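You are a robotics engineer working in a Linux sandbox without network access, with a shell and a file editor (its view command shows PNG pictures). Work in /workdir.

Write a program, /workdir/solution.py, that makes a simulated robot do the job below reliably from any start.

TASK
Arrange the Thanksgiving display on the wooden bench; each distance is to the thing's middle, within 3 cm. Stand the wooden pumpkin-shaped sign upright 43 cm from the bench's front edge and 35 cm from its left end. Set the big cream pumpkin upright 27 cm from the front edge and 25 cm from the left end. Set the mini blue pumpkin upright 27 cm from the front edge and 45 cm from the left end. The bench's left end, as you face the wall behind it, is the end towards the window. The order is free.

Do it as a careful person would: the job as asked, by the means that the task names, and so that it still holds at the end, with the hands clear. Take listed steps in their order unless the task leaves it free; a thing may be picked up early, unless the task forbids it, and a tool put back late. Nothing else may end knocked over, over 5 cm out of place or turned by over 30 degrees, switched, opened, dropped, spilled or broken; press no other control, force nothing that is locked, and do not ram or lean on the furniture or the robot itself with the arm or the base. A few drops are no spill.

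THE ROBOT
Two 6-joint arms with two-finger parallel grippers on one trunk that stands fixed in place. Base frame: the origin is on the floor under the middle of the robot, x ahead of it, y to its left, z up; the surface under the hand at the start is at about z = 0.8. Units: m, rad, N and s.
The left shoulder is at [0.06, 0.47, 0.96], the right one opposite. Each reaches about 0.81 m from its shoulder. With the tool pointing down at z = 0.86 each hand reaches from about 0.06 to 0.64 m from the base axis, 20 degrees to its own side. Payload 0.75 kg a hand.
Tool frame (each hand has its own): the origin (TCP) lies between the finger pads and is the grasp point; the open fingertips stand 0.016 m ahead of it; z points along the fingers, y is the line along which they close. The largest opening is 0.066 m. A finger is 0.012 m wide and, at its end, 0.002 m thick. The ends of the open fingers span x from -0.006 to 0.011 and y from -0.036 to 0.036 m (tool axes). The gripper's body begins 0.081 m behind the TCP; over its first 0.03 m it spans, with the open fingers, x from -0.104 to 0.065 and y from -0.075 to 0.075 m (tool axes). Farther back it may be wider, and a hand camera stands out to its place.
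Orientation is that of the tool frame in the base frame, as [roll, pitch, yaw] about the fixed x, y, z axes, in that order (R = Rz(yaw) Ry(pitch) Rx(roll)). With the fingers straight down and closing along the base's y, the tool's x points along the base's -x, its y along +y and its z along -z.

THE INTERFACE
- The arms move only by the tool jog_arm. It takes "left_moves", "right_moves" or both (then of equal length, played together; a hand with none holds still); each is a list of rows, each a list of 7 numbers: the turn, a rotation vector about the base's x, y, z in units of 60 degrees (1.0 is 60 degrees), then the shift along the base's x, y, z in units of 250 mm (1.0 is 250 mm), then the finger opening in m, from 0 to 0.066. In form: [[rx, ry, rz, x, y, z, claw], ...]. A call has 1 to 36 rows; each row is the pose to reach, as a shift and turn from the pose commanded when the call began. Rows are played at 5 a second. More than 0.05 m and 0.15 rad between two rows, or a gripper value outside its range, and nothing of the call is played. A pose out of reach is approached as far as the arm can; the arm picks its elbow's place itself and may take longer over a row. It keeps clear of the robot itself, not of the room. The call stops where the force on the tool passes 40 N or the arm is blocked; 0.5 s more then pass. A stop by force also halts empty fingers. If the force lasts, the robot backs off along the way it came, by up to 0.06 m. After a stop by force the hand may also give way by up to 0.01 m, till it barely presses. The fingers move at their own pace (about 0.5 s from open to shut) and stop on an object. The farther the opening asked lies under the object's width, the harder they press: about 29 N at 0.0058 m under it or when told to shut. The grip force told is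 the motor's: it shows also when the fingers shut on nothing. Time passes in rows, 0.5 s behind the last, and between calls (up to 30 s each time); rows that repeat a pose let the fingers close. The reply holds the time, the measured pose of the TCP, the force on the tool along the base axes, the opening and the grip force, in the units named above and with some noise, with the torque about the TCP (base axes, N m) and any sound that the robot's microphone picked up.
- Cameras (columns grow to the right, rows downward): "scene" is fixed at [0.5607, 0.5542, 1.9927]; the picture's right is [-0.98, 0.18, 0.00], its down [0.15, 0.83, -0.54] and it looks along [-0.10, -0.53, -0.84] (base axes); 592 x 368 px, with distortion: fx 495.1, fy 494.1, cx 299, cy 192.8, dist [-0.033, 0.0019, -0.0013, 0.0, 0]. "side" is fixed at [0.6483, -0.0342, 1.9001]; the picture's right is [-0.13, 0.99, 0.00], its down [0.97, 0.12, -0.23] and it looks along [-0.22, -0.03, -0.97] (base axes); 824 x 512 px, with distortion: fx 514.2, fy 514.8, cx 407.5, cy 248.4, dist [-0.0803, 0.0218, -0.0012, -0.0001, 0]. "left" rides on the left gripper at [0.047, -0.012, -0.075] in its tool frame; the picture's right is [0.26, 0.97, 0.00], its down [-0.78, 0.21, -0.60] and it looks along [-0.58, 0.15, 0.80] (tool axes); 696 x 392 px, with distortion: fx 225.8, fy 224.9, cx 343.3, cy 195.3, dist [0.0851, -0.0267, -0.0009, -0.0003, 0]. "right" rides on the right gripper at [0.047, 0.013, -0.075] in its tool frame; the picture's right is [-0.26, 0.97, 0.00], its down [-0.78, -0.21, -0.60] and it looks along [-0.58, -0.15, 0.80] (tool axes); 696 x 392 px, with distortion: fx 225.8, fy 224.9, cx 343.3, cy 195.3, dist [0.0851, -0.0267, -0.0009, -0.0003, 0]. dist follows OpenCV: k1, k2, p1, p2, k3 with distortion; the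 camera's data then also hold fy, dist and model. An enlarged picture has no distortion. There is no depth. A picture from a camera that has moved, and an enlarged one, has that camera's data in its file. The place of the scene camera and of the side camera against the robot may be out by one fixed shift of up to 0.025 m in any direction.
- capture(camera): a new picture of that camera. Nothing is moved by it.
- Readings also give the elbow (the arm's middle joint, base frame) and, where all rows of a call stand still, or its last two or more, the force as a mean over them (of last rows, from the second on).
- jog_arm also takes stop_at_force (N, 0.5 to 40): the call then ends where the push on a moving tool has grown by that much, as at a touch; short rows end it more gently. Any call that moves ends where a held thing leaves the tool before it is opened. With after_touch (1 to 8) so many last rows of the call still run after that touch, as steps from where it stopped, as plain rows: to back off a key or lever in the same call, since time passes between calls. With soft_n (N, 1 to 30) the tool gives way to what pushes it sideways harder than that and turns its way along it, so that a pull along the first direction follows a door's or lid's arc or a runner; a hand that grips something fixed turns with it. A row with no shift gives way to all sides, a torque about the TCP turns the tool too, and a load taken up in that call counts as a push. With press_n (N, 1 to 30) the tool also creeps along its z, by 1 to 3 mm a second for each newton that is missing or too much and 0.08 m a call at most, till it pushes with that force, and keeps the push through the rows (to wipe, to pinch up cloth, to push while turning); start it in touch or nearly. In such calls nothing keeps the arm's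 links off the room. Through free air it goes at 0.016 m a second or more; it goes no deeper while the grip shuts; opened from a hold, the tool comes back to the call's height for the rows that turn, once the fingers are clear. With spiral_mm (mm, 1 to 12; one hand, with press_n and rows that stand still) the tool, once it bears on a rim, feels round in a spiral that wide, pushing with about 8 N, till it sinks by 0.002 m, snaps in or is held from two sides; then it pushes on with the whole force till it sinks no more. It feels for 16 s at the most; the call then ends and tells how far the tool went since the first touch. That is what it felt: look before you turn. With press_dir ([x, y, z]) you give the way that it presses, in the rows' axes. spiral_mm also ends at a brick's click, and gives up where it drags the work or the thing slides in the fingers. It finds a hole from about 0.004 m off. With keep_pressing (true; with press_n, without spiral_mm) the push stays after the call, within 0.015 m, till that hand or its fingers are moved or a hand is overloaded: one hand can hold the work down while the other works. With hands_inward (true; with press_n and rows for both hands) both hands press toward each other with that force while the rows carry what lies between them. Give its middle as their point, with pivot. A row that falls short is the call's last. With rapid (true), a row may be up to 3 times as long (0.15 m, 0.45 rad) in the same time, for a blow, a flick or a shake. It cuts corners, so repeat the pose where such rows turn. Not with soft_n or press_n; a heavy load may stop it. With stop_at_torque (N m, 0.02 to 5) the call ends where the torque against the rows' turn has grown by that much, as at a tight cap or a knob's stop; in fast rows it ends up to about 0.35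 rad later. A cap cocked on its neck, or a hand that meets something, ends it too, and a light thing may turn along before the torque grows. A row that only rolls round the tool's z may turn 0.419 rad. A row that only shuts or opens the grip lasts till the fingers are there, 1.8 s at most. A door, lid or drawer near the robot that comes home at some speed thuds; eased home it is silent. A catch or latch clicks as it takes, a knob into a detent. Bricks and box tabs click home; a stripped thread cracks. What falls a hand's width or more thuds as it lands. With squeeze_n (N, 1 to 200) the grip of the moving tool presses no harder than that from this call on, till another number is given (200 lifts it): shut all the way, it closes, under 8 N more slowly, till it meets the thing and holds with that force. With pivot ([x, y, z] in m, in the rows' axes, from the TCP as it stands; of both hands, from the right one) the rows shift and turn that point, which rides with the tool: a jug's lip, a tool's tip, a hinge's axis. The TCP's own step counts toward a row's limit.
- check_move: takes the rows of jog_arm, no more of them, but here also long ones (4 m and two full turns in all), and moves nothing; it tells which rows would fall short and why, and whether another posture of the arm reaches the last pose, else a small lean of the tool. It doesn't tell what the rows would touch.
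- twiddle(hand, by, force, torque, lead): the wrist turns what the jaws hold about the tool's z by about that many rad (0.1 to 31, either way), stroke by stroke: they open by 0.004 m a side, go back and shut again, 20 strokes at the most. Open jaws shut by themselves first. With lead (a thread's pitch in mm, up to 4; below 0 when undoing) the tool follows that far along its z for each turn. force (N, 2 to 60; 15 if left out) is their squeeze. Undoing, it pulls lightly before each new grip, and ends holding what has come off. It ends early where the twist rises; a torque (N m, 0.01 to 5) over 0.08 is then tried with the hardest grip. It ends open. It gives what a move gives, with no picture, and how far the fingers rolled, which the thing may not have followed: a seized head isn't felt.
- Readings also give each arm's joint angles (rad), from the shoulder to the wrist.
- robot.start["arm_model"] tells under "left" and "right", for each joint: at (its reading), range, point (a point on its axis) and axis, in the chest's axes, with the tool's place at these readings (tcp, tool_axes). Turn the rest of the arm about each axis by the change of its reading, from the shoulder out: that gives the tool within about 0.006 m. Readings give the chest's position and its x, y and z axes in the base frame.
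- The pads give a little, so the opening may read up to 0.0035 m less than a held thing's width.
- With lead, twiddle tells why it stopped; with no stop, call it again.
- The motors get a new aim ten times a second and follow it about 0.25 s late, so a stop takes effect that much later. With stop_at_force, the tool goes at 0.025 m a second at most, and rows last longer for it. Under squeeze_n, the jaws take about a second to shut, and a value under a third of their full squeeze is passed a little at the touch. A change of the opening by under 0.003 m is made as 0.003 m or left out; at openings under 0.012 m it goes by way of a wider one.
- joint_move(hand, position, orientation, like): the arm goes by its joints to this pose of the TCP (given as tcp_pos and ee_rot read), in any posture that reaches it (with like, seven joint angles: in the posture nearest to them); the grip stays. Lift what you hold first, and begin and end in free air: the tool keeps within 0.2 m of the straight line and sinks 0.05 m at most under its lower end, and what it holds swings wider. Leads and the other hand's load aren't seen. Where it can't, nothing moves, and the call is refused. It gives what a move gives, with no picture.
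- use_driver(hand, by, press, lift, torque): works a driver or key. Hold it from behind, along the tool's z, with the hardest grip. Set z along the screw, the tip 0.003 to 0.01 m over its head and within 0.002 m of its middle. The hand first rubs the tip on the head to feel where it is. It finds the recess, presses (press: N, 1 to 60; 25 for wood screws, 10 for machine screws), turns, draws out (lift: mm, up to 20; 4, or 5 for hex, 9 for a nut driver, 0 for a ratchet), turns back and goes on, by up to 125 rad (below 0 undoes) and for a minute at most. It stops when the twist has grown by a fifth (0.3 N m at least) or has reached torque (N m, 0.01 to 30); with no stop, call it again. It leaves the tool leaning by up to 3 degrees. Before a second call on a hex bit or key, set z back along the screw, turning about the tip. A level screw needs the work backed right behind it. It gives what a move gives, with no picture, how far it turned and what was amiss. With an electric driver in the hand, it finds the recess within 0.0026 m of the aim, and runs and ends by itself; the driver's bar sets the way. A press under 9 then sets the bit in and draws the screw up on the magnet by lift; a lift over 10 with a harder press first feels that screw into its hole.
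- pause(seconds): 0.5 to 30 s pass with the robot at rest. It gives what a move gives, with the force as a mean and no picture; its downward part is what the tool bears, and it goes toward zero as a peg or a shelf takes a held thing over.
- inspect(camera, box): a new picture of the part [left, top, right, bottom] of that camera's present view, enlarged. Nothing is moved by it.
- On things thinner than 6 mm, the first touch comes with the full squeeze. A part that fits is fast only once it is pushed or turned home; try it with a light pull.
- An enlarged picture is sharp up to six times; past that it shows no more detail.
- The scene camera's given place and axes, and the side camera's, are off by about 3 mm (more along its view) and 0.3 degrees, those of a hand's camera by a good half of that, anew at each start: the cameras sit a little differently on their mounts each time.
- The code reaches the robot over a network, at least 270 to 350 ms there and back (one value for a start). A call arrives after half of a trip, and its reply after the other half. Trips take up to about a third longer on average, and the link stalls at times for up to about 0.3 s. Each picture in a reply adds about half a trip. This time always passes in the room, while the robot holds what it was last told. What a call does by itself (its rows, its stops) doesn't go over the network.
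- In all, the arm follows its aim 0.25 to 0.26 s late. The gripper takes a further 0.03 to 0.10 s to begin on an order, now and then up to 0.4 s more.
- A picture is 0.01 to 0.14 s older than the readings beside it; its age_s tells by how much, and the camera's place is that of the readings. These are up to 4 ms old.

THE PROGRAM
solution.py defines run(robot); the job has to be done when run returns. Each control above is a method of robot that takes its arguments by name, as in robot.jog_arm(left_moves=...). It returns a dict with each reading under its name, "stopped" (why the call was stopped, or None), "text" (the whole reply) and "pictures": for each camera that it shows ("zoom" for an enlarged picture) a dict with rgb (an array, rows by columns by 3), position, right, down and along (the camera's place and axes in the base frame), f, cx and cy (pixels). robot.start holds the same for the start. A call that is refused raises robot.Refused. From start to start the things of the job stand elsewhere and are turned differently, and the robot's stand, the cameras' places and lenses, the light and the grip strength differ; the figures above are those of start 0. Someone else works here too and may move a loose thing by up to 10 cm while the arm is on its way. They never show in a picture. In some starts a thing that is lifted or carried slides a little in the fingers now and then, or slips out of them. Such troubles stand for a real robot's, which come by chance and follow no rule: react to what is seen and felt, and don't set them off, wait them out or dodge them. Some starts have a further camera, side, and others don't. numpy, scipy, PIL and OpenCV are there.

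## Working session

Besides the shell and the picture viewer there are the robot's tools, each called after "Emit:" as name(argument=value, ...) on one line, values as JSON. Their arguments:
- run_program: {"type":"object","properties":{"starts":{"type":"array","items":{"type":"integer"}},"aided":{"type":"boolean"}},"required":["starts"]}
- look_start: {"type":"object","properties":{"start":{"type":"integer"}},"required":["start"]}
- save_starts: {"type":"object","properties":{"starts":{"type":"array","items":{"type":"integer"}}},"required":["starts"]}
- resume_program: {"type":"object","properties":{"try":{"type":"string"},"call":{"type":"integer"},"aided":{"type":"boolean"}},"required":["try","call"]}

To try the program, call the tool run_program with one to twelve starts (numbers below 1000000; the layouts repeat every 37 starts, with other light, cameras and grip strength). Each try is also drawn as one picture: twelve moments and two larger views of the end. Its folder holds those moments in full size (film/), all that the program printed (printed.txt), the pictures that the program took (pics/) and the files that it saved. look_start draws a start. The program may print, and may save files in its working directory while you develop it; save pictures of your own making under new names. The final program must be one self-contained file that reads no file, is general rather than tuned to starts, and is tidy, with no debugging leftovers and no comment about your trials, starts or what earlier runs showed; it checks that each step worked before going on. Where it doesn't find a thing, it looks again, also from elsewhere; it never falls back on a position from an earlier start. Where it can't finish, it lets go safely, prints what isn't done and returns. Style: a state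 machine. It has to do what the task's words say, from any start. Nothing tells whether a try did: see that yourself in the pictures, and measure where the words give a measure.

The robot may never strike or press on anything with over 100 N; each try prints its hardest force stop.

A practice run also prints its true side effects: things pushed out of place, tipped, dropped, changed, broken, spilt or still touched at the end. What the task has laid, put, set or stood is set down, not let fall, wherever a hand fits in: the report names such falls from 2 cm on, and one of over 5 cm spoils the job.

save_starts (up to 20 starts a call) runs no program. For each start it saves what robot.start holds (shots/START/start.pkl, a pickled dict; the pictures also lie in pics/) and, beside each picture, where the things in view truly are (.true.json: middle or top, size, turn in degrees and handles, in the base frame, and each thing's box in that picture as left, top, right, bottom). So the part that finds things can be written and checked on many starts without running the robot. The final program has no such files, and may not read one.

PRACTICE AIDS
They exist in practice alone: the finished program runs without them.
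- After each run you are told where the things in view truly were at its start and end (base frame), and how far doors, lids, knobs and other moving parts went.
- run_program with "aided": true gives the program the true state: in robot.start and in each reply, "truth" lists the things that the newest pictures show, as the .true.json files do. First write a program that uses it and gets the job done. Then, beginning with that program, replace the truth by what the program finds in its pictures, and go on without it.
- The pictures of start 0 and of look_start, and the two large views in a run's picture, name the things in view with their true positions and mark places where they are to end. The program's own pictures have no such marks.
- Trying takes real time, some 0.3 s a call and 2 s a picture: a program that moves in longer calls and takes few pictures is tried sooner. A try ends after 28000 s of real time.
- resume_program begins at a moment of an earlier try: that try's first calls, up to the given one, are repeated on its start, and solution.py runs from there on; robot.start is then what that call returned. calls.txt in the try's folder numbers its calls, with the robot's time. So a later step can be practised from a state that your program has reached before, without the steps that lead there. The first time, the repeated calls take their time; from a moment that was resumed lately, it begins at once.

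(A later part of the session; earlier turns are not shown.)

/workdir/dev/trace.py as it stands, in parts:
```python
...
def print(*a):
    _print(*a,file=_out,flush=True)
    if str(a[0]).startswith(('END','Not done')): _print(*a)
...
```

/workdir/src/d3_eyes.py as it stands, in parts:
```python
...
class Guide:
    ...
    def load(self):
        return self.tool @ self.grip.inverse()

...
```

```bash
cd /workdir; cp keep/v3.py solution.py; grep -v "^     look\| pic " runs/049_start8027/log.txt | cut -c1-190 | sed -n 10,330p
```

```text
     study cream pumpkin 0.79 est-true [5 1 0] yaw 3 z 0/0 tilt 0/0
PLAN cream pumpkin left final=True pitch 63 az 25>10 rel 0 D 0.505 to [0.474 0.122] yaw 10
22 52s approach L [0.298 0.56  1.104] w43.9 F2 Fz1   
23 58s approach L [0.311 0.119 1.097] w43.9 F6 Fz2   
26 62s approach L [0.319 0.102 0.985] w43.9 F4 Fz-1   
     ahead True 0.58 E [  9 -11   2] [-2.2 -1.  -0.4] est-true [5 1 0] yaw 3 z 0/0 tilt 0/0 off [ 4.4 14.7 90.4]
     curl False -5
30 67s align L [0.326 0.121 0.947] w43.9 F4 Fz-0   
     ahead True 0.58 E [  6 -12   1] [-2.  -1.6 -0.8] est-true [5 1 0] yaw 3 z 0/0 tilt 0/0 off [-3.5 -2.4 50.6]
32 70s align L [0.34  0.126 0.925] w43.9 F4 Fz-3   
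     ahead True 0.58 E [  4 -12   1] [-2.2 -1.6 -1.2] est-true [5 1 0] yaw 3 z 0/0 tilt 0/0 off [-1.7 -0.4 26. ]
34 73s align L [0.351 0.134 0.903] w43.9 F4 Fz-1   
     ahead True 0.63 E [  3 -12   2] [-2.3 -1.6 -1.3] est-true [5 1 0] yaw 2 z 0/0 tilt 0/0 off [ 0.8 -2.5  0.4]
36 76s take L [0.351 0.133 0.904] w17.6 F3 Fz-0   
37 79s lift L [0.35  0.133 0.917] w11.9 F9 Fz-7    [cream [0.348 0.12  0.866] y-67 t1]
     find 0.64 E [  4 -12   2] [-2.3 -1.7 -1.3] est-true [7 1 1] yaw 2 z 11/10 tilt 0/1 lean [-0.3  0.1] grip [ -1   0 108]
41 82s set_down L [0.351 0.131 0.916] w11.9 F6 Fz-1    [cream [0.348 0.118 0.865] y-67 t1]
42 84s set_down L [0.351 0.132 0.912] w11.9 F2 Fz2    [cream [0.349 0.12  0.861] y-67 t2]
43 85s set_down L [0.351 0.133 0.908] w11.9 F8 Fz3    [cream [0.348 0.12  0.857] y-67 t2]
44 86s set_down L [0.352 0.133 0.908] w11.9 F20 Fz8   
     load 0.56 0.51 E [  4 -12   2] [-2.4 -1.7 -1.3] est-true [6 1 1] yaw 2 z 2/1 tilt 1/1 grip [  0   1 108] slid 1 
48 89s set_down L [0.352 0.133 0.908] w11.9 F9 Fz0   
49 93s release L [0.352 0.133 0.907] w43.9 F3 Fz2    [cream [0.349 0.121 0.856] y-68 t0]
50 97s withdraw L [0.317 0.11  0.999] w43.9 F8 Fz-5   
51 100s rise L [0.308 0.132 1.102] w43.9 F3 Fz-1   
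52 106s park L [0.298 0.56  1.103] w43.9 F3 Fz0   
     study cream pumpkin 0.79 est-true [5 1 0] yaw 3 z 0/0 tilt 0/0
PLAN cream pumpkin left final=True pitch 63 az -145>-100 rel -170 D 0.514 to [0.474 0.122] yaw 70
57 113s approach L [0.298 0.56  1.103] w43.9 F3 Fz1   
58 118s approach L [0.382 0.375 1.103] w43.9 F18 Fz-11   
59 123s approach L [0.343 0.188 1.096] w43.9 F7 Fz-5   
62 128s approach L [0.396 0.15  0.985] w43.9 F9 Fz-4   
     ahead True 0.42 E [ 1 -5 -8] [ 0.2 -3.7  0.5] est-true [5 2 0] yaw 3 z 0/0 tilt 0/0 off [-1.  -5.1 81.6]
     curl False 0
66 132s align L [0.384 0.145 0.957] w43.9 F4 Fz0   
     ahead True 0.47 E [-2 -5 -8] [ 0.1 -4.7  0.4] est-true [5 2 0] yaw 3 z 0/0 tilt 0/0 off [ 2.7  0.4 50. ]
68 135s align L [0.374 0.141 0.932] w43.9 F4 Fz-1   
     ahead True 0.50 E [-3 -6 -8] [ 0.2 -5.4  0.1] est-true [5 2 0] yaw 4 z 0/0 tilt 0/0 off [ 1.   2.8 23.2]
70 138s align L [0.367 0.133 0.912] w43.9 F5 Fz-3   
     ahead True 0.53 E [-3 -5 -8] [ 0.1 -5.8 -0.3] est-true [5 2 0] yaw 4 z 0/0 tilt 0/0 off [-0.6 -0.4  0.9]
72 142s take L [0.368 0.135 0.913] w7.2 F5 Fz0    [cream [0.348 0.116 0.858] y-55 t4]
73 144s lift L [0.368 0.134 0.926] w7.2 F6 Fz-2    [cream [0.348 0.116 0.871] y-55 t4]
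     load 0.21 0.52 E [ -7 -10  -9] [ 0.1 -5.7 -0.3] est-true [ 5 -1 -1] yaw -9 z 14/15 tilt 0/4 grip [ 11   4 103] slid 4 
77 150s carry L [0.389 0.143 0.925] w7.2 F6 Fz-5    [cream [0.376 0.12  0.872] y-40 t8]
     load 0.13 0.53 E [ -3 -12  -9] [ 1.6 -5.6 -0.3] est-true [ 5  0 -3] yaw -8 z 13/16 tilt 0/8 grip [ 11   4 103] slid 4 INSECURE
     find 0.79 E [ -4 -10  -9] [ 1.9 -5.4 -0.4] est-true [ 6 -1 -3] yaw -8 z 13/16 tilt 0/8 lean [ 0.  -0.3] grip [ 12   8 103]
84 155s set_down L [0.389 0.143 0.925] w7.2 F4 Fz2   
85 156s set_down L [0.388 0.143 0.917] w7.2 F7 Fz-1    [cream [0.375 0.12  0.863] y-40 t7]
86 158s set_down L [0.388 0.143 0.914] w7.2 F7 Fz2    [cream [0.374 0.121 0.86 ] y-40 t6]
87 159s set_down L [0.388 0.143 0.914] w7.2 F9 Fz7   
     load 0.21 0.55 E [ -4 -10 -10] [ 1.9 -5.4 -0.5] est-true [ 6 -1 -3] yaw -8 z 1/4 tilt 1/6 grip [ 12   8 103] slid 0 INSECURE
91 162s set_down L [0.387 0.144 0.914] w7.2 F9 Fz-1   
92 165s release L [0.388 0.143 0.914] w43.9 F11 Fz-1    [cream [0.376 0.124 0.856] y-28 t0]
93 169s withdraw L [0.422 0.176 1.001] w43.9 F18 Fz-7   
94 172s rise L [0.369 0.202 1.1  ] w43.9 F2 Fz-2   
95 177s park L [0.381 0.418 1.109] w43.9 F17 Fz7   
96 182s park L [0.298 0.559 1.104] w43.9 F7 Fz6   
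     study cream pumpkin 0.79 est-true [5 1 0] yaw 3 z 0/0 tilt 0/0
PLAN cream pumpkin left final=True pitch 72 az -115>-85 rel -180 D 0.511 to [0.474 0.122] yaw 95
101 188s approach L [0.299 0.56  1.103] w43.9 F2 Fz2   
102 196s approach L [0.374 0.174 1.096] w43.9 F3 Fz-3   
105 200s approach L [0.395 0.159 0.99 ] w43.9 F16 Fz5   
     ahead True 0.37 E [11 -8 -5] [ 0.2 -1.1 -1.3] est-true [5 1 0] yaw 4 z 0/0 tilt 0/0 off [  1.1 -11.6  84.4]
     curl False -6
109 204s align L [0.38  0.157 0.957] w43.9 F5 Fz-3    [cream [0.322 0.192 0.856] y-28 t0]
     ahead False 0.17 E [11 -8 -5] [ 0.2 -1.1 -1.3] est-true [ 59 -67   0] yaw 4 z 0/0 tilt 0/0 off [-0.8  2.  50. ]
111 209s withdraw L [0.394 0.183 1.055] w43.9 F8 Fz4   
112 212s rise L [0.384 0.188 1.1  ] w43.9 F8 Fz4   
113 219s park L [0.3   0.558 1.103] w43.9 F2 Fz-0   
     study cream pumpkin 0.79 est-true [5 2 0] yaw -2 z 0/0 tilt 0/0
PLAN cream pumpkin left final=True pitch 54 az -120>-100 rel -180 D 0.500 to [0.474 0.122] yaw 80
118 227s approach L [0.3   0.558 1.102] w43.9 F2 Fz1   
119 232s approach L [0.37  0.393 1.097] w43.9 F15 Fz-8   
120 236s approach L [0.361 0.25  1.096] w43.9 F3 Fz-3   
123 241s approach L [0.358 0.249 0.977] w43.9 F10 Fz1   
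     ahead True 0.45 E [ 2 -6 -9] [ 2.2 -3.2 -1.3] est-true [6 1 0] yaw -1 z 0/0 tilt 0/0 off [-0.8 -3.5 80.1]
     curl False -1
127 245s align L [0.345 0.237 0.952] w43.9 F2 Fz-2   
     ahead True 0.48 E [ -2  -9 -11] [ 2.6 -4.1 -1.3] est-true [6 1 0] yaw -0 z 0/0 tilt 0/0 off [ 3.1  3.5 46.1]
129 248s align L [0.343 0.227 0.933] w43.9 F5 Fz-4   
     ahead True 0.49 E [-3 -8 -9] [ 3.4 -5.1 -1.9] est-true [6 1 0] yaw 1 z 0/0 tilt 0/0 off [-0.   1.5 27.1]
131 251s align L [0.336 0.212 0.913] w43.9 F2 Fz-2   
     ahead True 0.50 E [-4 -9 -9] [ 3.6 -5.5 -2.4] est-true [6 1 0] yaw 3 z 0/0 tilt 0/0 off [0.8 0.6 0. ]
133 255s take L [0.336 0.212 0.913] w8.3 F3 Fz-1    [cream [0.321 0.192 0.857] y-26 t1]
134 257s lift L [0.337 0.212 0.928] w7.2 F7 Fz-5    [cream [0.324 0.19  0.873] y-28 t5]
     load 0.33 0.59 E [-2 -7 -7] [ 3.6 -5.5 -2.4] est-true [ 7 -1  0] yaw 3 z 17/17 tilt 0/5 grip [ 16   3 104] slid 6 
138 262s carry L [0.373 0.197 0.921] w7.2 F8 Fz-7    [cream [0.36  0.174 0.865] y-27 t5]
     load 0.30 0.59 E [-2 -7 -7] [ 3.6 -5.4 -2.5] est-true [ 6 -1  0] yaw 3 z 10/10 tilt 1/5 grip [ 17   4 103] slid 8 
142 266s carry L [0.408 0.18  0.925] w7.2 F13 Fz-3    [cream [0.398 0.155 0.87 ] y-22 t6]
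     load 0.33 0.58 E [-2 -9 -6] [ 4.  -5.1 -2.4] est-true [ 7 -1  1] yaw 2 z 15/14 tilt 0/6 grip [ 16   4 104] slid 7 
146 271s carry L [0.44  0.165 0.924] w7.2 F9 Fz-4    [cream [0.433 0.139 0.87 ] y-17 t6]
     load 0.36 0.57 E [ -1 -10  -5] [ 4.4 -4.8 -2.4] est-true [7 0 1] yaw 2 z 15/14 tilt 0/6 grip [ 16   4 104] slid 7 
150 275s carry L [0.474 0.147 0.924] w7.2 F6 Fz-2    [cream [0.468 0.121 0.871] y-12 t6]
     load 0.38 0.56 E [ 0 -8 -5] [ 4.8 -4.4 -2.4] est-true [ 7 -1  1] yaw 2 z 16/15 tilt 0/6 grip [ 18   5 103] slid 9 
154 279s carry L [0.473 0.15  0.918] w7.2 F7 Fz-5    [cream [0.467 0.124 0.865] y-12 t7]
     load 0.40 0.58 E [ 0 -8 -5] [ 4.8 -4.3 -2.4] est-true [ 7 -1  1] yaw 2 z 10/9 tilt 0/7 grip [ 19   5 104] slid 9 
158 282s set_down L [0.473 0.15  0.918] w7.2 F1 Fz1   
159 283s set_down L [0.472 0.15  0.913] w7.2 F4 Fz3    [cream [0.467 0.123 0.86 ] y-12 t6]
160 284s set_down L [0.473 0.15  0.913] w7.2 F12 Fz4   
     load 0.38 0.58 E [ 0 -8 -5] [ 4.8 -4.3 -2.4] est-true [ 7 -1  1] yaw 2 z 4/3 tilt 1/6 grip [ 19   5 103] slid 9 
164 288s set_down L [0.475 0.15  0.912] w7.6 F10 Fz10   
     load 0.38 0.57 E [  0 -10  -5] [ 4.8 -4.3 -2.4] est-true [ 6 -1  1] yaw 2 z 4/3 tilt 1/5 grip [ 16   3 104] slid 6 
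168 290s set_down L [0.477 0.151 0.911] w7.6 F15 Fz9    [cream [0.469 0.124 0.858] y-11 t4]
     load 0.42 0.56 E [ 0 -9 -5] [ 4.8 -4.2 -2.4] est-true [ 6 -1  1] yaw 2 z 3/2 tilt 1/4 grip [ 18   2 104] slid 7 
172 293s set_down L [0.477 0.151 0.911] w7.2 F7 Fz1   
173 297s release L [0.473 0.148 0.91 ] w44.3 F2 Fz1    [cream [0.469 0.125 0.856] y-4 t0]
174 301s withdraw L [0.488 0.207 0.99 ] w44.3 F7 Fz1   
175 304s rise L [0.454 0.216 1.102] w44.3 F3 Fz2   
176 311s park L [0.299 0.56  1.102] w44.3 F2 Fz0   
     study wooden sign 0.53 est-true [4 2 0] yaw 0 z -0/0 tilt 0/1
PLAN wooden sign right final=False pitch 26 az 32>62 rel 32 D 0.563 to [0.56 0.05] yaw 30
181 319s approach R [ 0.299 -0.558  1.1  ] w56.2 F2 Fz1   
182 326s approach R [ 0.587 -0.107  1.099] w56.2 F7 Fz3   
185 330s approach R [ 0.584 -0.103  1.062] w56.2 F13 Fz3   
     ahead True 0.35 E [13 -7  5] [ 0.4  2.7 -1.9] est-true [4 1 0] yaw 0 z -0/0 tilt 0/1 off [ 5.3 11.2 83.4]
189 334s align R [ 0.603 -0.085  1.038] w56.2 F4 Fz-0   
     ahead True 0.60 E [15 -9  4] [ 1.9  3.9 -1.3] est-true [4 1 0] yaw 1 z -0/0 tilt 0/1 off [-1.3  3.  51.1]
191 337s align R [ 0.623 -0.072  1.028] w56.2 F7 Fz-2   
     ahead True 0.60 E [ 13 -11   3] [ 2.4  4.  -2.2] est-true [4 1 0] yaw 1 z -0/0 tilt 0/1 off [-2.7  0.7 26.4]
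193 340s align R [ 0.644 -0.058  1.019] w56.2 F1 Fz-0   
     ahead True 0.61 E [ 10 -13   2] [ 2.7  3.4 -3.8] est-true [4 1 0] yaw 2 z -0/0 tilt 0/1 off [-1.5 -2.7  2.5]
195 343s take R [ 0.649 -0.059  1.02 ] w56.2 F12 Fz-4   
196 347s take R [ 0.649 -0.059  1.02 ] w20.2 F5 Fz2    [wooden [ 0.661 -0.087  0.922] y2 t1]
197 349s lift R [ 0.65  -0.06   1.025] w19.4 F26 Fz-3    [wooden [ 0.657 -0.088  0.925] y2 t2]
     load 0.57 0.63 E [ 13 -16   4] [ 4.7  2.9 -4.5] est-true [5 2 0] yaw 2 z 3/2 tilt 3/2 grip [ -4   0 226] slid 4 
201 353s carry R [ 0.645 -0.05   1.038] w19.4 F13 Fz-5    [wooden [ 0.658 -0.08   0.938] y3 t1]
     load 0.55 0.64 E [ 10 -16   4] [ 3.4  2.5 -5.9] est-true [5 1 0] yaw 1 z 17/17 tilt 0/1 grip [ -6   0 224] slid 3 
205 357s carry R [ 0.642 -0.044  1.033] w19.4 F18 Fz-4    [wooden [ 0.656 -0.073  0.935] y8 t1]
     load 0.54 0.62 E [ 11 -14   3] [ 4.4  2.5 -1.7] est-true [4 1 0] yaw 1 z 13/13 tilt 1/1 grip [ -2   2 224] slid 5 
209 362s carry R [ 0.634 -0.033  1.041] w19.4 F11 Fz-4    [wooden [ 0.648 -0.06   0.944] y12 t1]
     load 0.58 0.55 E [ 12 -13   4] [ 3.8  2.2 -5.3] est-true [4 1 0] yaw 1 z 22/22 tilt 1/1 grip [  0   2 223] slid 6 
213 365s carry R [ 0.633 -0.03   1.032] w19.4 F14 Fz-8    [wooden [ 0.644 -0.059  0.935] y12 t1]
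     load 0.57 0.62 E [ 12 -13   4] [ 3.8  1.8 -5.1] est-true [ 3  1 -1] yaw 1 z 13/14 tilt 1/1 grip [ -1   1 223] slid 5 
217 369s carry R [ 0.622 -0.018  1.027] w19.4 F16 Fz-4    [wooden [ 0.636 -0.046  0.931] y16 t1]
     load 0.60 0.57 E [ 13 -13   5] [ 3.9  2.1 -5.2] est-true [3 1 0] yaw 1 z 9/9 tilt 0/1 grip [ -1   2 223] slid 5 
221 373s carry R [ 0.612 -0.008  1.025] w19.4 F12 Fz-11    [wooden [ 0.627 -0.035  0.929] y18 t1]
     load 0.60 0.50 E [ 13 -12   4] [ 3.2  2.7 -4.7] est-true [4 2 0] yaw 1 z 7/7 tilt 1/1 grip [ -1   2 223] slid 5 
225 376s carry R [ 0.605 -0.001  1.023] w19.4 F4 Fz-0 stopped in row 5 (right hand): the force on the tool passed its limit at 40 N (the reading   [wooden [ 0.619 -0.029  0.927] y19 t2]
     load 0.58 0.46 E [ 15 -12   4] [ 4.1  2.6 -5.1] est-true [ 4  2 -1] yaw 2 z 3/4 tilt 1/2 grip [  0   2 224] slid 6 
229 379s carry R [ 0.604 -0.001  1.021] w19.4 F1 Fz-1 stopped in row 4 (right hand): the force on the tool passed its limit at 40 N (the reading   [wooden [ 0.618 -0.03   0.925] y19 t2]
     load 0.58 0.47 E [ 14 -12   3] [ 3.1  3.1 -4.9] est-true [ 4  2 -2] yaw 2 z 1/3 tilt 1/2 grip [ -1   2 223] slid 5 
233 383s carry R [0.602 0.002 1.027] w19.1 F39 Fz-5    [wooden [ 0.616 -0.026  0.931] y20 t2]
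     load 0.62 0.43 E [ 14 -14   4] [ 2.6  3.9 -3.9] est-true [ 5  2 -3] yaw 1 z 6/9 tilt 3/2 grip [ -6   1 224] slid 3 
237 386s carry R [0.601 0.001 1.021] w19.4 F27 Fz-8 stopped in row 3 (right hand): the force on the tool passed its limit at 40 N (the reading   [wooden [ 0.615 -0.028  0.925] y20 t2]
     load 0.60 0.44 E [ 15 -11   3] [ 3.3  3.2 -4.7] est-true [ 4  1 -2] yaw 1 z 1/3 tilt 1/2 grip [ -1   2 223] slid 5 
241 390s carry R [0.602 0.001 1.027] w19.1 F4 Fz-1 stopped in row 7 (right hand): the force on the tool passed its limit at 40 N (the reading   [wooden [ 0.617 -0.026  0.93 ] y20 t1]
     load 0.58 0.46 E [ 14 -12   4] [ 3.2  3.4 -4.5] est-true [ 5  2 -1] yaw 1 z 6/7 tilt 2/1 grip [ -4   1 225] slid 4 
245 394s carry R [0.595 0.006 1.02 ] w19.1 F21 Fz-5 stopped in row 4 (right hand): the force on the tool passed its limit at 40 N (the reading   [wooden [ 0.612 -0.022  0.924] y21 t1]
     load 0.57 0.46 E [ 13 -12   4] [ 2.8  3.4 -2.7] est-true [ 5  3 -2] yaw 1 z -0/2 tilt 2/1 grip [ -5   1 224] slid 4 
249 397s carry R [0.595 0.006 1.02 ] w19.1 F1 Fz0 stopped in row 5 (right hand): the force on the tool passed its limit at 40 N (the reading  
     load 0.53 0.46 E [ 13 -13   4] [ 3.5  3.9 -2.7] est-true [ 4  2 -1] yaw 1 z 0/1 tilt 1/1 grip [ -3   0 223] slid 3 
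253 401s carry R [0.596 0.006 1.027] w19.1 F20 Fz-11    [wooden [ 0.613 -0.02   0.931] y21 t0]
     load 0.54 0.45 E [ 13 -13   5] [ 3.7  3.4 -2.8] est-true [ 5  2 -1] yaw 1 z 8/9 tilt 1/0 grip [ -5   1 224] slid 3 
257 404s carry R [0.592 0.009 1.023] w19.1 F10 Fz-4 stopped in row 3 (right hand): the force on the tool passed its limit at 40 N (the reading   [wooden [ 0.608 -0.018  0.927] y21 t1]
     load 0.56 0.43 E [ 12 -14   5] [ 3.   3.1 -3. ] est-true [ 4  3 -1] yaw 1 z 2/3 tilt 2/1 grip [ -7   1 227] slid 6 
261 407s carry R [0.591 0.009 1.02 ] w19.1 F8 Fz-4 stopped in row 5 (right hand): the force on the tool passed its limit at 40 N (the reading   [wooden [ 0.608 -0.018  0.924] y21 t1]
     load 0.56 0.45 E [ 12 -13   5] [ 4.2  3.4 -2.2] est-true [3 2 0] yaw 1 z 1/1 tilt 1/1 grip [ -4   1 224] slid 3 
265 411s carry R [0.595 0.009 1.035] w19.1 F26 Fz-4    [wooden [ 0.611 -0.017  0.939] y21 t0]
     load 0.56 0.46 E [ 12 -14   5] [ 2.   3.  -4.7] est-true [4 1 0] yaw 2 z 17/17 tilt 1/0 grip [ -5   1 224] slid 3 
269 414s carry R [0.591 0.011 1.032] w19.1 F2 Fz-0 stopped in row 3 (right hand): the force on the tool passed its limit at 40 N (the reading   [wooden [ 0.608 -0.015  0.936] y22 t0]
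     load 0.55 0.44 E [ 12 -13   5] [ 4.4  3.7 -2.2] est-true [4 2 1] yaw 1 z 14/13 tilt 1/0 grip [ -5   1 224] slid 3 
273 417s carry R [0.583 0.018 1.023] w19.1 F3 Fz-1 stopped in row 5 (right hand): the force on the tool passed its limit at 40 N (the reading   [wooden [ 0.6   -0.008  0.927] y23 t1]
     load 0.51 0.43 E [ 13 -13   4] [ 4.7  3.8 -2.1] est-true [ 4  2 -1] yaw 1 z 3/4 tilt 1/1 grip [ -4   1 224] slid 4 
277 422s carry R [0.582 0.02  1.029] w19.1 F2 Fz-1 stopped in row 7 (right hand): the force on the tool passed its limit at 40 N (the reading   [wooden [ 0.599 -0.007  0.933] y23 t1]
     load 0.56 0.43 E [ 13 -14   3] [ 3.1  3.4 -4.5] est-true [ 5  2 -2] yaw 2 z 8/10 tilt 1/1 grip [ -5   0 224] slid 3 
281 425s carry R [0.573 0.028 1.024] w19.1 F5 Fz-1 stopped in row 5 (right hand): the force on the tool passed its limit at 40 N (the reading   [wooden [0.59  0.001 0.928] y24 t1]
     load 0.54 0.41 E [ 13 -13   3] [ 4.4  4.3 -2.5] est-true [ 4  2 -1] yaw 1 z 4/5 tilt 1/1 grip [ -3   1 223] slid 3 
285 429s carry R [0.58  0.023 1.035] w19.1 F34 Fz-4    [wooden [ 0.597 -0.003  0.938] y24 t1]
     load 0.57 0.48 E [ 13 -13   3] [ 3.4  3.7 -3.1] est-true [ 5  2 -3] yaw 1 z 14/17 tilt 1/1 grip [ -4   0 224] slid 2 
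289 432s carry R [0.576 0.028 1.033] w19.1 F4 Fz-1 stopped in row 3 (right hand): the force on the tool passed its limit at 40 N (the reading   [wooden [0.593 0.002 0.937] y25 t1]
     load 0.55 0.43 E [ 13 -13   4] [ 4.2  4.1 -1.5] est-true [ 4  2 -2] yaw 2 z 12/14 tilt 1/1 grip [ -5   1 225] slid 3 
293 435s carry R [0.567 0.035 1.025] w19.1 F4 Fz-1 stopped in row 5 (right hand): the force on the tool passed its limit at 40 N (the reading   [wooden [0.584 0.009 0.929] y26 t1]
     load 0.58 0.42 E [ 14 -12   4] [ 3.4  3.2 -3.4] est-true [ 4  2 -1] yaw 1 z 5/6 tilt 1/1 grip [ -3   2 224] slid 4 
297 439s carry R [0.566 0.038 1.035] w19.1 F18 Fz-8    [wooden [0.584 0.012 0.938] y26 t1]
     load 0.56 0.44 E [ 14 -10   4] [ 4.5  3.2 -2.2] est-true [ 3  2 -2] yaw 1 z 15/17 tilt 0/1 grip [  0   2 224] slid 6 
301 443s carry R [0.555 0.049 1.039] w19.1 F9 Fz-8    [wooden [0.574 0.024 0.943] y28 t0]
     load 0.54 0.43 E [ 15 -10   4] [ 4.5  3.4 -2. ] est-true [ 4  2 -3] yaw 1 z 19/22 tilt 1/0 grip [  0   3 224] slid 7 
305 446s carry R [0.544 0.062 1.043] w19.1 F11 Fz-4    [wooden [0.563 0.038 0.947] y29 t0]
     load 0.55 0.46 E [ 13 -12   5] [ 3.4  3.3 -4.1] est-true [ 4  2 -2] yaw 1 z 23/25 tilt 1/0 grip [ -6   1 224] slid 4 
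309 450s carry R [0.542 0.061 1.026] w19.1 F10 Fz-6    [wooden [0.563 0.037 0.929] y29 t0]
     load 0.54 0.41 E [ 13 -12   5] [ 3.7  3.4 -2. ] est-true [ 3  1 -2] yaw 1 z 6/8 tilt 0/0 grip [ -3   1 225] slid 4 
313 453s set_down R [0.543 0.059 1.024] w19.1 F11 Fz-1    [wooden [0.563 0.035 0.928] y29 t0]
314 455s set_down R [0.543 0.06  1.023] w19.1 F10 Fz-3   
     load 0.55 0.43 E [ 13 -13   4] [ 3.8  3.9 -1.9] est-true [ 2  1 -1] yaw 1 z 4/5 tilt 1/0 grip [ -2   1 224] slid 4 
318 458s set_down R [0.543 0.059 1.022] w19.1 F5 Fz-3    [wooden [0.562 0.035 0.926] y29 t0]
319 461s release R [0.544 0.06  1.027] w56.2 F6 Fz0    [wooden [0.562 0.03  0.922] y29 t1]
320 465s withdraw R [ 0.493 -0.004  1.077] w56.2 F4 Fz-1   
321 467s rise R [ 0.494 -0.005  1.1  ] w56.2 F4 Fz-4   
322 472s park R [ 0.491 -0.386  1.105] w56.2 F16 Fz6   
323 476s park R [ 0.3   -0.558  1.104] w56.2 F1 Fz1   
     study wooden sign 0.34 est-true [2 2 0] yaw 0 z -0/0 tilt 0/1
PLAN wooden sign left final=True pitch 26 az -26>-41 rel -55 D 0.557 to [0.631 0.034] yaw 14
328 483s approach L [0.3   0.56  1.101] w56.2 F1 Fz1   
329 491s approach L [0.474 0.064 1.096] w56.2 F7 Fz-5   
332 494s approach L [0.475 0.063 1.064] w56.2 F3 Fz-3   
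     ahead True 0.53 E [-12 -17   9] [-0.1 -2.  -3.5] est-true [2 1 0] yaw 1 z -0/0 tilt 0/1 off [ 13.1  13.7 101.1]
336 499s align L [0.522 0.067 1.036] w56.2 F5 Fz-2   
     ahead True 0.61 E [-14 -16   9] [-0.  -2.1 -3.9] est-true [2 1 0] yaw 1 z -0/0 tilt 0/1 off [-2.7 -0.5 50.4]
338 502s align L [0.544 0.059 1.026] w56.2 F2 Fz-1   
     ahead True 0.66 E [-13 -17   9] [ 0.1 -2.4 -3.9] est-true [2 1 0] yaw 1 z -0/0 tilt 0/1 off [ 1.4  1.6 25.4]
340 505s align L [0.566 0.056 1.015] w56.5 F8 Fz-3   
     ahead True 0.69 E [-15 -16   8] [-0.3 -2.9 -4.2] est-true [2 1 0] yaw 1 z -0/0 tilt 0/1 off [-0.3 -0.5  1.9]
342 508s take L [0.566 0.056 1.016] w20.5 F3 Fz0    [wooden [0.56  0.032 0.922] y27 t1]
343 511s lift L [0.565 0.058 1.023] w20.5 F10 Fz-6    [wooden [0.559 0.032 0.93 ] y28 t1]
     load 0.62 0.33 E [-15 -16   8] [-0.3 -3.  -4.2] est-true [ 2  0 -1] yaw 1 z 7/8 tilt 1/1 grip [ -7   0 224] slid 1 
347 514s carry L [0.565 0.055 1.032] w20.5 F9 Fz-5    [wooden [0.561 0.031 0.939] y27 t1]
     load 0.63 0.36 E [-15 -16   8] [-0.2 -2.9 -4.2] est-true [ 1  0 -1] yaw 2 z 16/17 tilt 0/0 grip [ -7   1 224] slid 1 
351 518s carry L [0.582 0.057 1.029] w20.5 F14 Fz-10    [wooden [0.578 0.033 0.937] y25 t1]
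     load 0.63 0.36 E [-15 -16   8] [-0.4 -2.9 -4.2] est-true [ 1  0 -2] yaw 1 z 13/15 tilt 0/1 grip [ -7   1 224] slid 1 
355 522s carry L [0.594 0.051 1.032] w20.5 F17 Fz-10    [wooden [0.59  0.026 0.94 ] y22 t0]
     load 0.62 0.34 E [-15 -16   8] [-0.5 -2.9 -4.2] est-true [ 2 -2 -3] yaw 2 z 15/18 tilt 0/0 grip [ -7   2 225] slid 1 
359 526s carry L [0.61  0.053 1.03 ] w20.5 F7 Fz-6    [wooden [0.605 0.028 0.939] y19 t0]
     load 0.63 0.36 E [-15 -16   8] [-0.7 -2.8 -4.2] est-true [ 1 -2 -3] yaw 1 z 14/17 tilt 0/0 grip [ -7   0 224] slid 2 
363 530s carry L [0.625 0.051 1.031] w20.5 F25 Fz-12    [wooden [0.621 0.028 0.94 ] y17 t1]
     load 0.59 0.38 E [-15 -16   8] [-0.8 -2.8 -4.2] est-true [-2 -4 -4] yaw 0 z 15/19 tilt 0/1 grip [ -7   1 224] slid 1 
367 534s carry L [0.64  0.048 1.027] w20.5 F16 Fz-10    [wooden [0.637 0.025 0.937] y14 t1]
     load 0.57 0.34 E [-15 -16   8] [-0.9 -2.7 -4.2] est-true [-2 -5 -5] yaw 0 z 11/16 tilt 0/1 grip [ -7   1 224] slid 1 
371 537s set_down L [0.64  0.047 1.029] w20.5 F2 Fz-2    [wooden [0.637 0.024 0.939] y14 t1]
372 538s set_down L [0.639 0.047 1.025] w20.5 F7 Fz2    [wooden [0.637 0.024 0.935] y14 t1]
373 540s set_down L [0.639 0.047 1.018] w20.5 F6 Fz-3    [wooden [0.636 0.025 0.928] y14 t1]
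374 541s set_down L [0.64  0.047 1.014] w20.5 F1 Fz-1    [wooden [0.636 0.025 0.923] y14 t1]
375 543s set_down L [0.64  0.047 1.012] w20.2 F20 Fz-5   
     load 0.56 0.34 E [-15 -16   8] [-1.  -2.7 -4.2] est-true [-3 -5 -4] yaw 0 z -4/0 tilt 1/1 grip [ -7   1 224] slid 1 
379 546s set_down L [0.64  0.047 1.012] w20.2 F19 Fz-4   
380 550s release L [0.64  0.046 1.013] w56.2 F6 Fz-2   
381 554s withdraw L [0.569 0.079 1.07 ] w56.2 F5 Fz-0   
382 556s rise L [0.568 0.079 1.1  ] w56.2 F10 Fz2   
383 563s park L [0.3   0.56  1.105] w56.2 F2 Fz2   
     study mini pumpkin 0.78 est-true [5 1 0] yaw -7 z 0/0 tilt 0/0
PLAN mini pumpkin right final=True pitch 63 az 20>5 rel 20 D 0.504 to [ 0.474 -0.078] yaw -15
386 572s approach R [ 0.3   -0.558  1.103] w65.9 F4 Fz-3   
387 579s approach R [ 0.333 -0.091  1.096] w65.9 F9 Fz-6   
390 585s approach R [ 0.334 -0.09   0.909] w65.9 F4 Fz-3   
     ahead True 0.72 E [ 3 -3 -3] [-0.2 -0.2 -0.1] est-true [5 1 0] yaw -7 z 0/0 tilt 0/0 off [ 0.9  5.  87.4]
394 589s align R [ 0.347 -0.08   0.875] w65.9 F6 Fz-3   
     ahead True 0.77 E [ 6 -5 -1] [0.6 1.4 0.7] est-true [5 1 0] yaw -7 z 0/0 tilt 0/0 off [ 2.3  3.3 50.9]
396 592s align R [ 0.356 -0.072  0.852] w65.9 F2 Fz-1   
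     ahead True 0.78 E [ 7 -7 -1] [1.2 1.7 1.1] est-true [5 1 0] yaw -7 z 0/0 tilt 0/0 off [ 2.7  0.8 26.1]
398 595s align R [ 0.364 -0.071  0.826] w65.9 F11 Fz-2   
399 597s align R [ 0.366 -0.068  0.828] w65.9 F3 Fz-3   
     ahead True 0.76 E [ 7 -7  0] [1.3 2.2 1.1] est-true [5 1 0] yaw -7 z 0/0 tilt 0/0 off [ 0.7  0.1 -0. ]
401 601s take R [ 0.366 -0.067  0.829] w54.7 F1 Fz-0    [mini [ 0.366 -0.074  0.83 ] y-23 t0]
402 603s lift R [ 0.367 -0.067  0.844] w54.7 F3 Fz-2    [mini [ 0.367 -0.073  0.845] y-23 t0]
     load 0.64 0.55 E [ 6 -8  1] [1.3 2.2 1.1] est-true [4 0 0] yaw -7 z 16/16 tilt 0/0 grip [ 1 -1 29] slid 2 
406 608s carry R [ 0.394 -0.097  0.84 ] w54.7 F4 Fz-3    [mini [ 0.394 -0.103  0.841] y-28 t1]
     load 0.63 0.24 E [ 6 -8  1] [1.5 2.1 1.1] est-true [ 5 -1  1] yaw -7 z 12/11 tilt 0/1 grip [ 1 -1 29] slid 1 
410 613s carry R [ 0.434 -0.095  0.843] w54.7 F13 Fz-2    [mini [ 0.434 -0.101  0.844] y-33 t1]
     load 0.65 0.24 E [ 6 -8  1] [1.7 1.9 1.1] est-true [5 0 1] yaw -8 z 15/14 tilt 0/1 grip [ 1 -1 29] slid 1 
414 617s carry R [ 0.469 -0.07   0.841] w54.7 F2 Fz-1    [mini [ 0.469 -0.076  0.842] y-37 t1]
     load 0.65 0.00 E [ 6 -8  1] [1.8 1.8 1.1] est-true [ 5 -1  1] yaw -8 z 13/12 tilt 0/1 grip [ 1 -1 29] slid 2 
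418 620s set_down R [ 0.469 -0.07   0.841] w54.7 F7 Fz3   
419 622s set_down R [ 0.468 -0.071  0.835] w54.7 F14 Fz2    [mini [ 0.468 -0.077  0.836] y-38 t1]
420 623s set_down R [ 0.468 -0.072  0.831] w54.7 F6 Fz4    [mini [ 0.467 -0.078  0.832] y-38 t2]
421 624s set_down R [ 0.467 -0.072  0.829] w54.7 F15 Fz6    [mini [ 0.467 -0.078  0.83 ] y-38 t2]
     load 0.63 0.00 E [ 6 -8  1] [1.8 1.8 1.1] est-true [ 5 -1  1] yaw -7 z 1/0 tilt 1/2 grip [ 1 -1 29] slid 1 
425 628s set_down R [ 0.468 -0.072  0.829] w54.7 F11 Fz4   
426 631s release R [ 0.467 -0.072  0.828] w64.8 F4 Fz4    [mini [ 0.466 -0.078  0.83 ] y-38 t0]
427 635s withdraw R [ 0.427 -0.071  0.917] w64.8 F11 Fz0   
428 640s rise R [ 0.391 -0.121  1.104] w64.8 F2 Fz0   
429 646s park R [ 0.3   -0.558  1.102] w64.8 F3 Fz-1   
END cream [-1  5] t0 wooden [6 5] t1 mini [-4  2] t0 tries [4, 2, 1]
```

```bash
cd /workdir; cat > dev/sd.py <<'EOF'
import sys,glob,pickle,numpy as np
Z={'cream':.856,'mini':.830,'wooden':.922}
for d in sorted(sum([glob.glob(f'/workdir/runs/{p}*') for p in sys.argv[1:]],[])):
    _,J=pickle.load(open(d+'/jogs.pkl','rb')); print(d[-14:])
    for i,j in enumerate(J):
        if not j['thing']: continue
        k=j['thing'].split()[0]; h=j['side']; w=lambda j:j['r'][h+'_grip_width']*1e3; T=lambda j:j['truth'][k]
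        if j['tag']=='lift':
            a,b=J[i-2],J[i-1]; print(f"  {k[0]} {j['n']} take w{w(b):.1f}>{w(j):.1f} push {np.linalg.norm(np.subtract(T(a)['centre'],T(b)['centre']))*1e3:.0f} t{T(b)['tilt']:.0f}>{T(j)['tilt']:.0f} dyaw {T(b)['yaw']-T(a)['yaw']:.0f}",end='')
        if j['tag']=='release':
            b=J[i-1]; n=0
            while J[i-1-n]['tag']=='set_down': n+=1
            F=max([x['r'][h+'_wrist_force'][2] for x in J[i-n:i]]+[-99])
            print(f" | {j['n']} from {b['tag']} n{n} Fz{F:.0f} z {(T(b)['centre'][2]-Z[k])*1e3:.0f} t{T(b)['tilt']:.0f} jump {np.round((np.subtract(j['r'][h+'_tcp_pos'],b['r'][h+'_tcp_pos']))*1e3)} moved {np.linalg.norm(np.subtract(T(J[i+1])['centre'],T(b)['centre'])[:2])*1e3:.0f} t{T(J[i+1])['tilt']:.0f}")
EOF
python3 dev/sd.py 049_
```

```text
ns/049_start18
  c 38 take w19.1>19.1 push 1 t0>0 dyaw 0 | 63 from set_down n6 Fz6 z 0 t1 jump [-0.  0. -0.] moved 0 t0
  w 86 take w22.1>22.1 push 1 t2>2 dyaw 0 | 143 from set_down n6 Fz3 z 2 t1 jump [0. 1. 1.] moved 5 t1
  w 168 take w20.5>19.1 push 2 t1>5 dyaw -1 | 216 from set_down n6 Fz1 z 0 t2 jump [5. 6. 9.] moved 4 t1
  w 242 take w20.5>19.5 push 1 t1>4 dyaw -1 | 275 from set_down n6 Fz2 z 0 t1 jump [2. 2. 5.] moved 0 t1
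  m 297 take w54.8>54.8 push 0 t0>0 dyaw 0 | 321 from set_down n5 Fz10 z 0 t1 jump [-0. -0. -2.] moved 0 t0
ns/049_start19
  c 57 take w11.8>11.8 push 2 t0>1 dyaw 0 | 86 from set_down n6 Fz7 z 2 t5 jump [ 1.  1. -0.] moved 4 t0
  w 109 take w22.0>22.0 push 0 t1>1 dyaw 0 | 149 from set_down n5 Fz1 z 1 t1 jump [1. 0. 2.] moved 2 t1
  m 170 take w55.5>55.5 push 0 t0>0 dyaw 0 | 199 from set_down n6 Fz11 z 0 t2 jump [-0.  0.  0.] moved 1 t0
/049_start3120
  c 57 take w11.9>11.9 push 3 t0>0 dyaw 13 | 86 from set_down n6 Fz5 z 2 t3 jump [ 1.  1. -1.] moved 2 t0
  w 109 take w21.9>21.9 push 1 t1>0 dyaw -1 | 176 from set_down n4 Fz0 z 2 t2 jump [3. 1. 5.] moved 6 t1
  w 200 take w20.3>19.4 push 1 t1>3 dyaw -2 | 256 from set_down n8 Fz7 z 1 t3 jump [5. 6. 2.] moved 4 t1
  m 278 take w55.6>55.6 push 2 t0>0 dyaw 0 | 307 from set_down n6 Fz8 z 0 t0 jump [-1.  0. -1.] moved 1 t0
/049_start3128
  c 37 take w12.0>12.0 push 1 t0>1 dyaw 0 | 70 from set_down n6 Fz5 z 1 t1 jump [ 2. -0.  0.] moved 1 t0
  w 95 take w22.1>21.6 push 1 t0>1 dyaw 0 | 151 from set_down n6 Fz4 z 3 t2 jump [ 2. -2.  0.] moved 7 t1
  w 175 take w21.9>21.6 push 2 t1>1 dyaw -1 | 239 from set_down n6 Fz2 z 1 t1 jump [1. 1. 1.] moved 3 t1
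  m 261 take w56.8>56.8 push 2 t0>0 dyaw 0 | 290 from set_down n6 Fz9 z 0 t1 jump [-1. -1. -2.] moved 1 t0
ns/049_start35
  c 37 take w12.2>11.8 push 2 t0>1 dyaw -1 | 62 from set_down n6 Fz4 z 1 t2 jump [ 0.  1. -0.] moved 3 t0
  w 85 take w20.5>19.5 push 2 t2>2 dyaw 0 | 141 from set_down n5 Fz-0 z 2 t1 jump [ 1. -1.  3.] moved 4 t1
  w 164 take w21.1>19.0 push 4 t1>5 dyaw -2 | 182 from set_down n3 Fz1 z 1 t1 jump [1. 1. 0.] moved 3 t1
  w 207 take w20.2>20.0 push 5 t1>2 dyaw -2 | 251 from set_down n5 Fz2 z 0 t2 jump [3. 4. 4.] moved 1 t1
  m 273 take w56.8>56.8 push 1 t1>1 dyaw 0 | 298 from set_down n6 Fz10 z 0 t0 jump [-1. -1. -1.] moved 0 t0
/049_start6029
  c 38 take w12.2>12.2 push 1 t1>2 dyaw 4 | 68 from set_down n7 Fz7 z 0 t1 jump [-1. -1. -0.] moved 1 t0
  w 93 take w21.8>21.8 push 0 t1>2 dyaw 0 | 155 from set_down n8 Fz2 z 0 t0 jump [ 1. -0.  1.] moved 2 t1
  w 178 take w20.0>19.2 push 1 t1>2 dyaw 0 | 282 from set_down n11 Fz15 z 3 t2 jump [-3. -3. -0.] moved 5 t1
  m 304 take w57.3>57.3 push 1 t0>0 dyaw 1 | 328 from set_down n5 Fz6 z 0 t1 jump [ 0.  0. -0.] moved 1 t0
/049_start8012
  c 37 take w11.8>11.8 push 3 t1>1 dyaw -1 | 82 from set_down n9 Fz19 z 0 t0 jump [ 1.  3. -1.] moved 0 t0
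  w 104 take w21.8>21.8 push 1 t1>2 dyaw 0 | 156 from set_down n5 Fz1 z 4 t3 jump [ 2. -1.  0.] moved 11 t1
  w 181 take w19.5>19.5 push 4 t1>1 dyaw -3 | 252 from set_down n4 Fz-1 z 3 t2 jump [-0. -2.  4.] moved 4 t1
  m 274 take w56.6>56.6 push 1 t0>1 dyaw 0 | 303 from set_down n6 Fz10 z 0 t1 jump [-1.  0. -2.] moved 0 t0
/049_start8027
  c 37 take w17.6>11.9 push 1 t0>1 dyaw 0 | 49 from set_down n5 Fz8 z 1 t1 jump [-0.  0. -1.] moved 0 t0
  c 73 take w7.2>7.2 push 5 t4>4 dyaw 13 | 92 from set_down n5 Fz7 z 4 t6 jump [ 0. -1.  0.] moved 4 t0
  c 134 take w8.3>7.2 push 1 t1>5 dyaw 2 | 173 from set_down n6 Fz10 z 2 t4 jump [-3. -3. -1.] moved 1 t0
  w 197 take w20.2>19.4 push 2 t1>2 dyaw 2 | 319 from set_down n3 Fz-1 z 4 t0 jump [1. 1. 5.] moved 5 t1
  w 343 take w20.5>20.5 push 3 t1>1 dyaw -2 | 380 from set_down n6 Fz2 z 0 t1 jump [ 0. -1.  1.] moved 0 t1
  m 402 take w54.7>54.7 push 2 t0>0 dyaw 0 | 426 from set_down n5 Fz6 z 0 t2 jump [-0. -1. -1.] moved 1 t0
```

```bash
cd /workdir; for r in "8012 140 158" "8012 236 253" "3120 163 177" "18 203 217" "6029 250 283"; do set -- $r; echo == $1; awk -v a=$2 -v b=$3 '$1+0>=a && $1+0<=b {p=1} $1+0>b {p=0} p' runs/049_start$1/log.txt | cut -c1-170 | sed 's/stopped in row.*reading/STOP/'; done
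```

```text
== 8012
140 211s carry R [ 0.391 -0.082  1.04 ] w21.8 F10 Fz-8    [wooden [ 0.406 -0.1    0.94 ] y1 t2]
     load 0.40 0.41 E [13 -8 -1] [ 5.4  1.3 -3.1] est-true [ 8 -4 -2] yaw 0 z 16/18 tilt 0/2 grip [ -9   0 223] slid 1 
144 215s carry R [ 0.375 -0.092  1.038] w21.8 F8 Fz-8    [wooden [ 0.39  -0.109  0.938] y1 t2]
     load 0.38 0.39 E [13 -8 -1] [ 5.4  1.3 -3.1] est-true [ 8 -3 -2] yaw 0 z 14/16 tilt 0/2 grip [ -9   0 222] slid 1 
148 218s set_down R [ 0.376 -0.092  1.036] w21.8 F1 Fz-0    [wooden [ 0.39  -0.109  0.936] y2 t2]
149 220s set_down R [ 0.376 -0.091  1.028] w21.8 F7 Fz-3    [wooden [ 0.39  -0.11   0.928] y1 t3]
150 221s set_down R [ 0.376 -0.09   1.026] w21.8 F12 Fz-3    [wooden [ 0.39  -0.11   0.926] y1 t3]
151 222s set_down R [ 0.375 -0.088  1.025] w21.8 F15 Fz-0   
153    pic scene  [wooden [ 0.389 -0.108  0.926] y2 t3]
     load 0.39 0.37 E [13 -8 -1] [ 5.3  1.2 -3.2] est-true [ 8 -4 -2] yaw -0 z 2/4 tilt 2/3 grip [ -9   0 223] slid 1 
155 225s set_down R [ 0.375 -0.088  1.025] w21.8 F2 Fz1   
156 228s release R [ 0.377 -0.089  1.026] w55.7 F1 Fz0    [wooden [ 0.386 -0.118  0.922] y2 t1]
157 233s withdraw R [ 0.306 -0.093  1.093] w55.7 F7 Fz1   
158 235s rise R [ 0.306 -0.093  1.1  ] w55.7 F4 Fz1   
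== 8012
237 339s carry L [ 0.587 -0.007  1.047] w19.2 F9 Fz-6    [wooden [0.611 0.006 0.939] y10 t2]
     load 0.49 0.38 E [ 27  19 -10] [-0.8  3.8  2.9] est-true [15 -4 -2] yaw 1 z 16/18 tilt 1/2 grip [-11  -1 221] slid 6 
241 343s carry L [0.597 0.001 1.044] w19.2 F14 Fz-5    [wooden [0.622 0.015 0.937] y10 t2]
     load 0.45 0.35 E [ 27  19 -10] [-0.8  3.8  2.9] est-true [12 -4 -2] yaw 0 z 13/15 tilt 0/2 grip [ -8  -2 222] slid 4 
245 346s set_down L [0.597 0.003 1.039] w19.2 F8 Fz-3    [wooden [0.622 0.017 0.932] y10 t2]
246 348s set_down L [0.596 0.003 1.036] w19.2 F5 Fz-3    [wooden [0.62  0.018 0.929] y10 t2]
247 349s set_down L [0.597 0.003 1.035] w19.2 F1 Fz-1   
248    pic left  [wooden [0.62  0.018 0.927] y10 t2]
     load 0.45 0.46 E [ 25  20 -11] [-1.   4.8  2.6] est-true [ 8 -5 -2] yaw 1 z 3/4 tilt 1/2 grip [ -5  -1 221] slid 1 
251 352s set_down L [0.596 0.003 1.032] w19.2 F8 Fz-3    [wooden [0.619 0.018 0.925] y10 t2]
252 355s release L [0.595 0.002 1.036] w56.3 F4 Fz-1    [wooden [0.616 0.016 0.922] y10 t1]
253 359s withdraw L [0.518 0.036 1.067] w56.3 F6 Fz-2   
== 3120
165 270s carry R [0.489 0.013 1.036] w21.9 F10 Fz-3    [wooden [ 0.503 -0.005  0.935] y14 t1]
     load 0.51 0.52 E [ 10 -14   6] [ 2.1 -0.2 -0.2] est-true [ 7 -7  2] yaw 1 z 15/13 tilt 1/1 grip [ -8   0 226] slid 4 
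169 273s set_down R [0.488 0.012 1.03 ] w21.9 F8 Fz0    [wooden [ 0.501 -0.007  0.929] y14 t1]
170 274s set_down R [0.488 0.012 1.026] w21.9 F23 Fz-9    [wooden [ 0.501 -0.007  0.926] y14 t2]
171 276s set_down R [0.489 0.013 1.025] w21.9 F17 Fz-5    [wooden [ 0.502 -0.006  0.924] y14 t2]
     load 0.50 0.54 E [ 12 -14   3] [3.1 0.5 0.2] est-true [ 7 -6  0] yaw 2 z 2/2 tilt 1/2 grip [ -8   0 226] slid 4 
175 279s set_down R [0.489 0.012 1.026] w21.9 F22 Fz-10   
176 283s release R [0.491 0.013 1.03 ] w55.9 F2 Fz1    [wooden [ 0.502 -0.013  0.922] y14 t1]
177 287s withdraw R [ 0.429 -0.021  1.091] w55.9 F2 Fz-2   
== 18
203 320s level L [ 0.57  -0.009  1.039] w18.5 F12 Fz-9    [wooden [ 0.584 -0.006  0.933] y32 t1]
     find 0.61 E [-1  3  1] [-5.4  2.   4.1] est-true [ 0 -3 -3] yaw 0 z 10/12 tilt 2/1 lean [-1.7  0.6] grip [-15  -2 231]
207 324s set_down L [ 0.571 -0.01   1.043] w18.5 F3 Fz1    [wooden [ 0.585 -0.007  0.937] y32 t1]
208 326s set_down L [ 0.571 -0.01   1.038] w18.5 F7 Fz-2    [wooden [ 0.584 -0.007  0.933] y32 t1]
209 327s set_down L [ 0.571 -0.011  1.032] w18.5 F4 Fz-1    [wooden [ 0.584 -0.006  0.927] y32 t2]
210 329s set_down L [ 0.571 -0.011  1.029] w18.5 F2 Fz1    [wooden [ 0.584 -0.006  0.923] y32 t2]
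211 330s set_down L [ 0.569 -0.013  1.027] w18.5 F16 Fz-0    [wooden [ 0.582 -0.007  0.922] y32 t2]
     load 0.50 0.59 E [-1  6  2] [-5.   0.5  4.3] est-true [ 2 -2 -1] yaw 0 z -0/0 tilt 1/2 grip [-13  -2 230] slid 1 
215 333s set_down L [ 0.569 -0.014  1.027] w18.5 F11 Fz-2   
216 337s release L [ 0.574 -0.008  1.036] w54.8 F5 Fz3   
217 341s withdraw L [0.492 0.021 1.069] w55.8 F4 Fz-3    [wooden [ 0.58  -0.005  0.922] y33 t1]
== 6029
250 364s set_down L [0.633 0.039 1.036] w19.2 F7 Fz-1   
251 366s set_down L [0.633 0.039 1.033] w19.2 F4 Fz-1   
252 367s set_down L [0.633 0.038 1.028] w19.2 F2 Fz1    [wooden [0.628 0.013 0.927] y14 t4]
253 368s set_down L [0.633 0.039 1.028] w19.2 F10 Fz3   
     load 0.34 0.49 E [-12 -13   4] [ 0.1  8.7 -2.9] est-true [1 4 3] yaw 0 z 9/5 tilt 1/4 grip [ -4  -1 223] slid 1 
257 372s set_down L [0.634 0.04  1.028] w19.2 F6 Fz6   
     load 0.38 0.48 E [ -9 -16   7] [ 1.2  6.7 -2.6] est-true [1 5 1] yaw 1 z 6/5 tilt 2/4 grip [  1  -5 229] slid 7 
261 375s set_down L [0.634 0.04  1.028] w19.2 F8 Fz7   
     load 0.32 0.46 E [-13 -14   4] [ 0.5  8.5 -2.8] est-true [1 4 4] yaw 1 z 8/4 tilt 1/3 grip [ -4  -2 224] slid 1 
265 378s set_down L [0.635 0.041 1.028] w19.2 F15 Fz7   
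     load 0.35 0.49 E [-11 -15   5] [ 1.   7.3 -2.8] est-true [1 4 2] yaw 1 z 6/4 tilt 1/3 grip [ -4  -3 226] slid 3 
269 381s set_down L [0.636 0.041 1.028] w19.2 F19 Fz12   
270    pic left  [wooden [0.63  0.015 0.926] y15 t3]
     load 0.34 0.48 E [-13 -14   2] [ 0.2  8.2 -2.8] est-true [0 4 3] yaw -0 z 6/3 tilt 1/3 grip [ -4  -2 224] slid 1 
273 384s set_down L [0.637 0.041 1.028] w19.2 F22 Fz13   
     load 0.31 0.49 E [-13 -14   2] [ 0.3  8.6 -2.8] est-true [1 4 3] yaw 0 z 6/3 tilt 1/3 grip [ -4  -2 224] slid 1 
277 387s set_down L [0.637 0.041 1.028] w19.2 F21 Fz15   
     load 0.32 0.48 E [-13 -15   2] [ 0.8  8.2 -2.8] est-true [1 5 1] yaw 0 z 4/3 tilt 1/3 grip [ -3  -2 226] slid 2 
281 391s set_down L [0.637 0.042 1.027] w19.2 F20 Fz1   
282 394s release L [0.634 0.039 1.027] w55.5 F4 Fz1    [wooden [0.636 0.014 0.922] y15 t2]
283 398s withdraw L [0.548 0.065 1.059] w55.9 F4 Fz-2   
```

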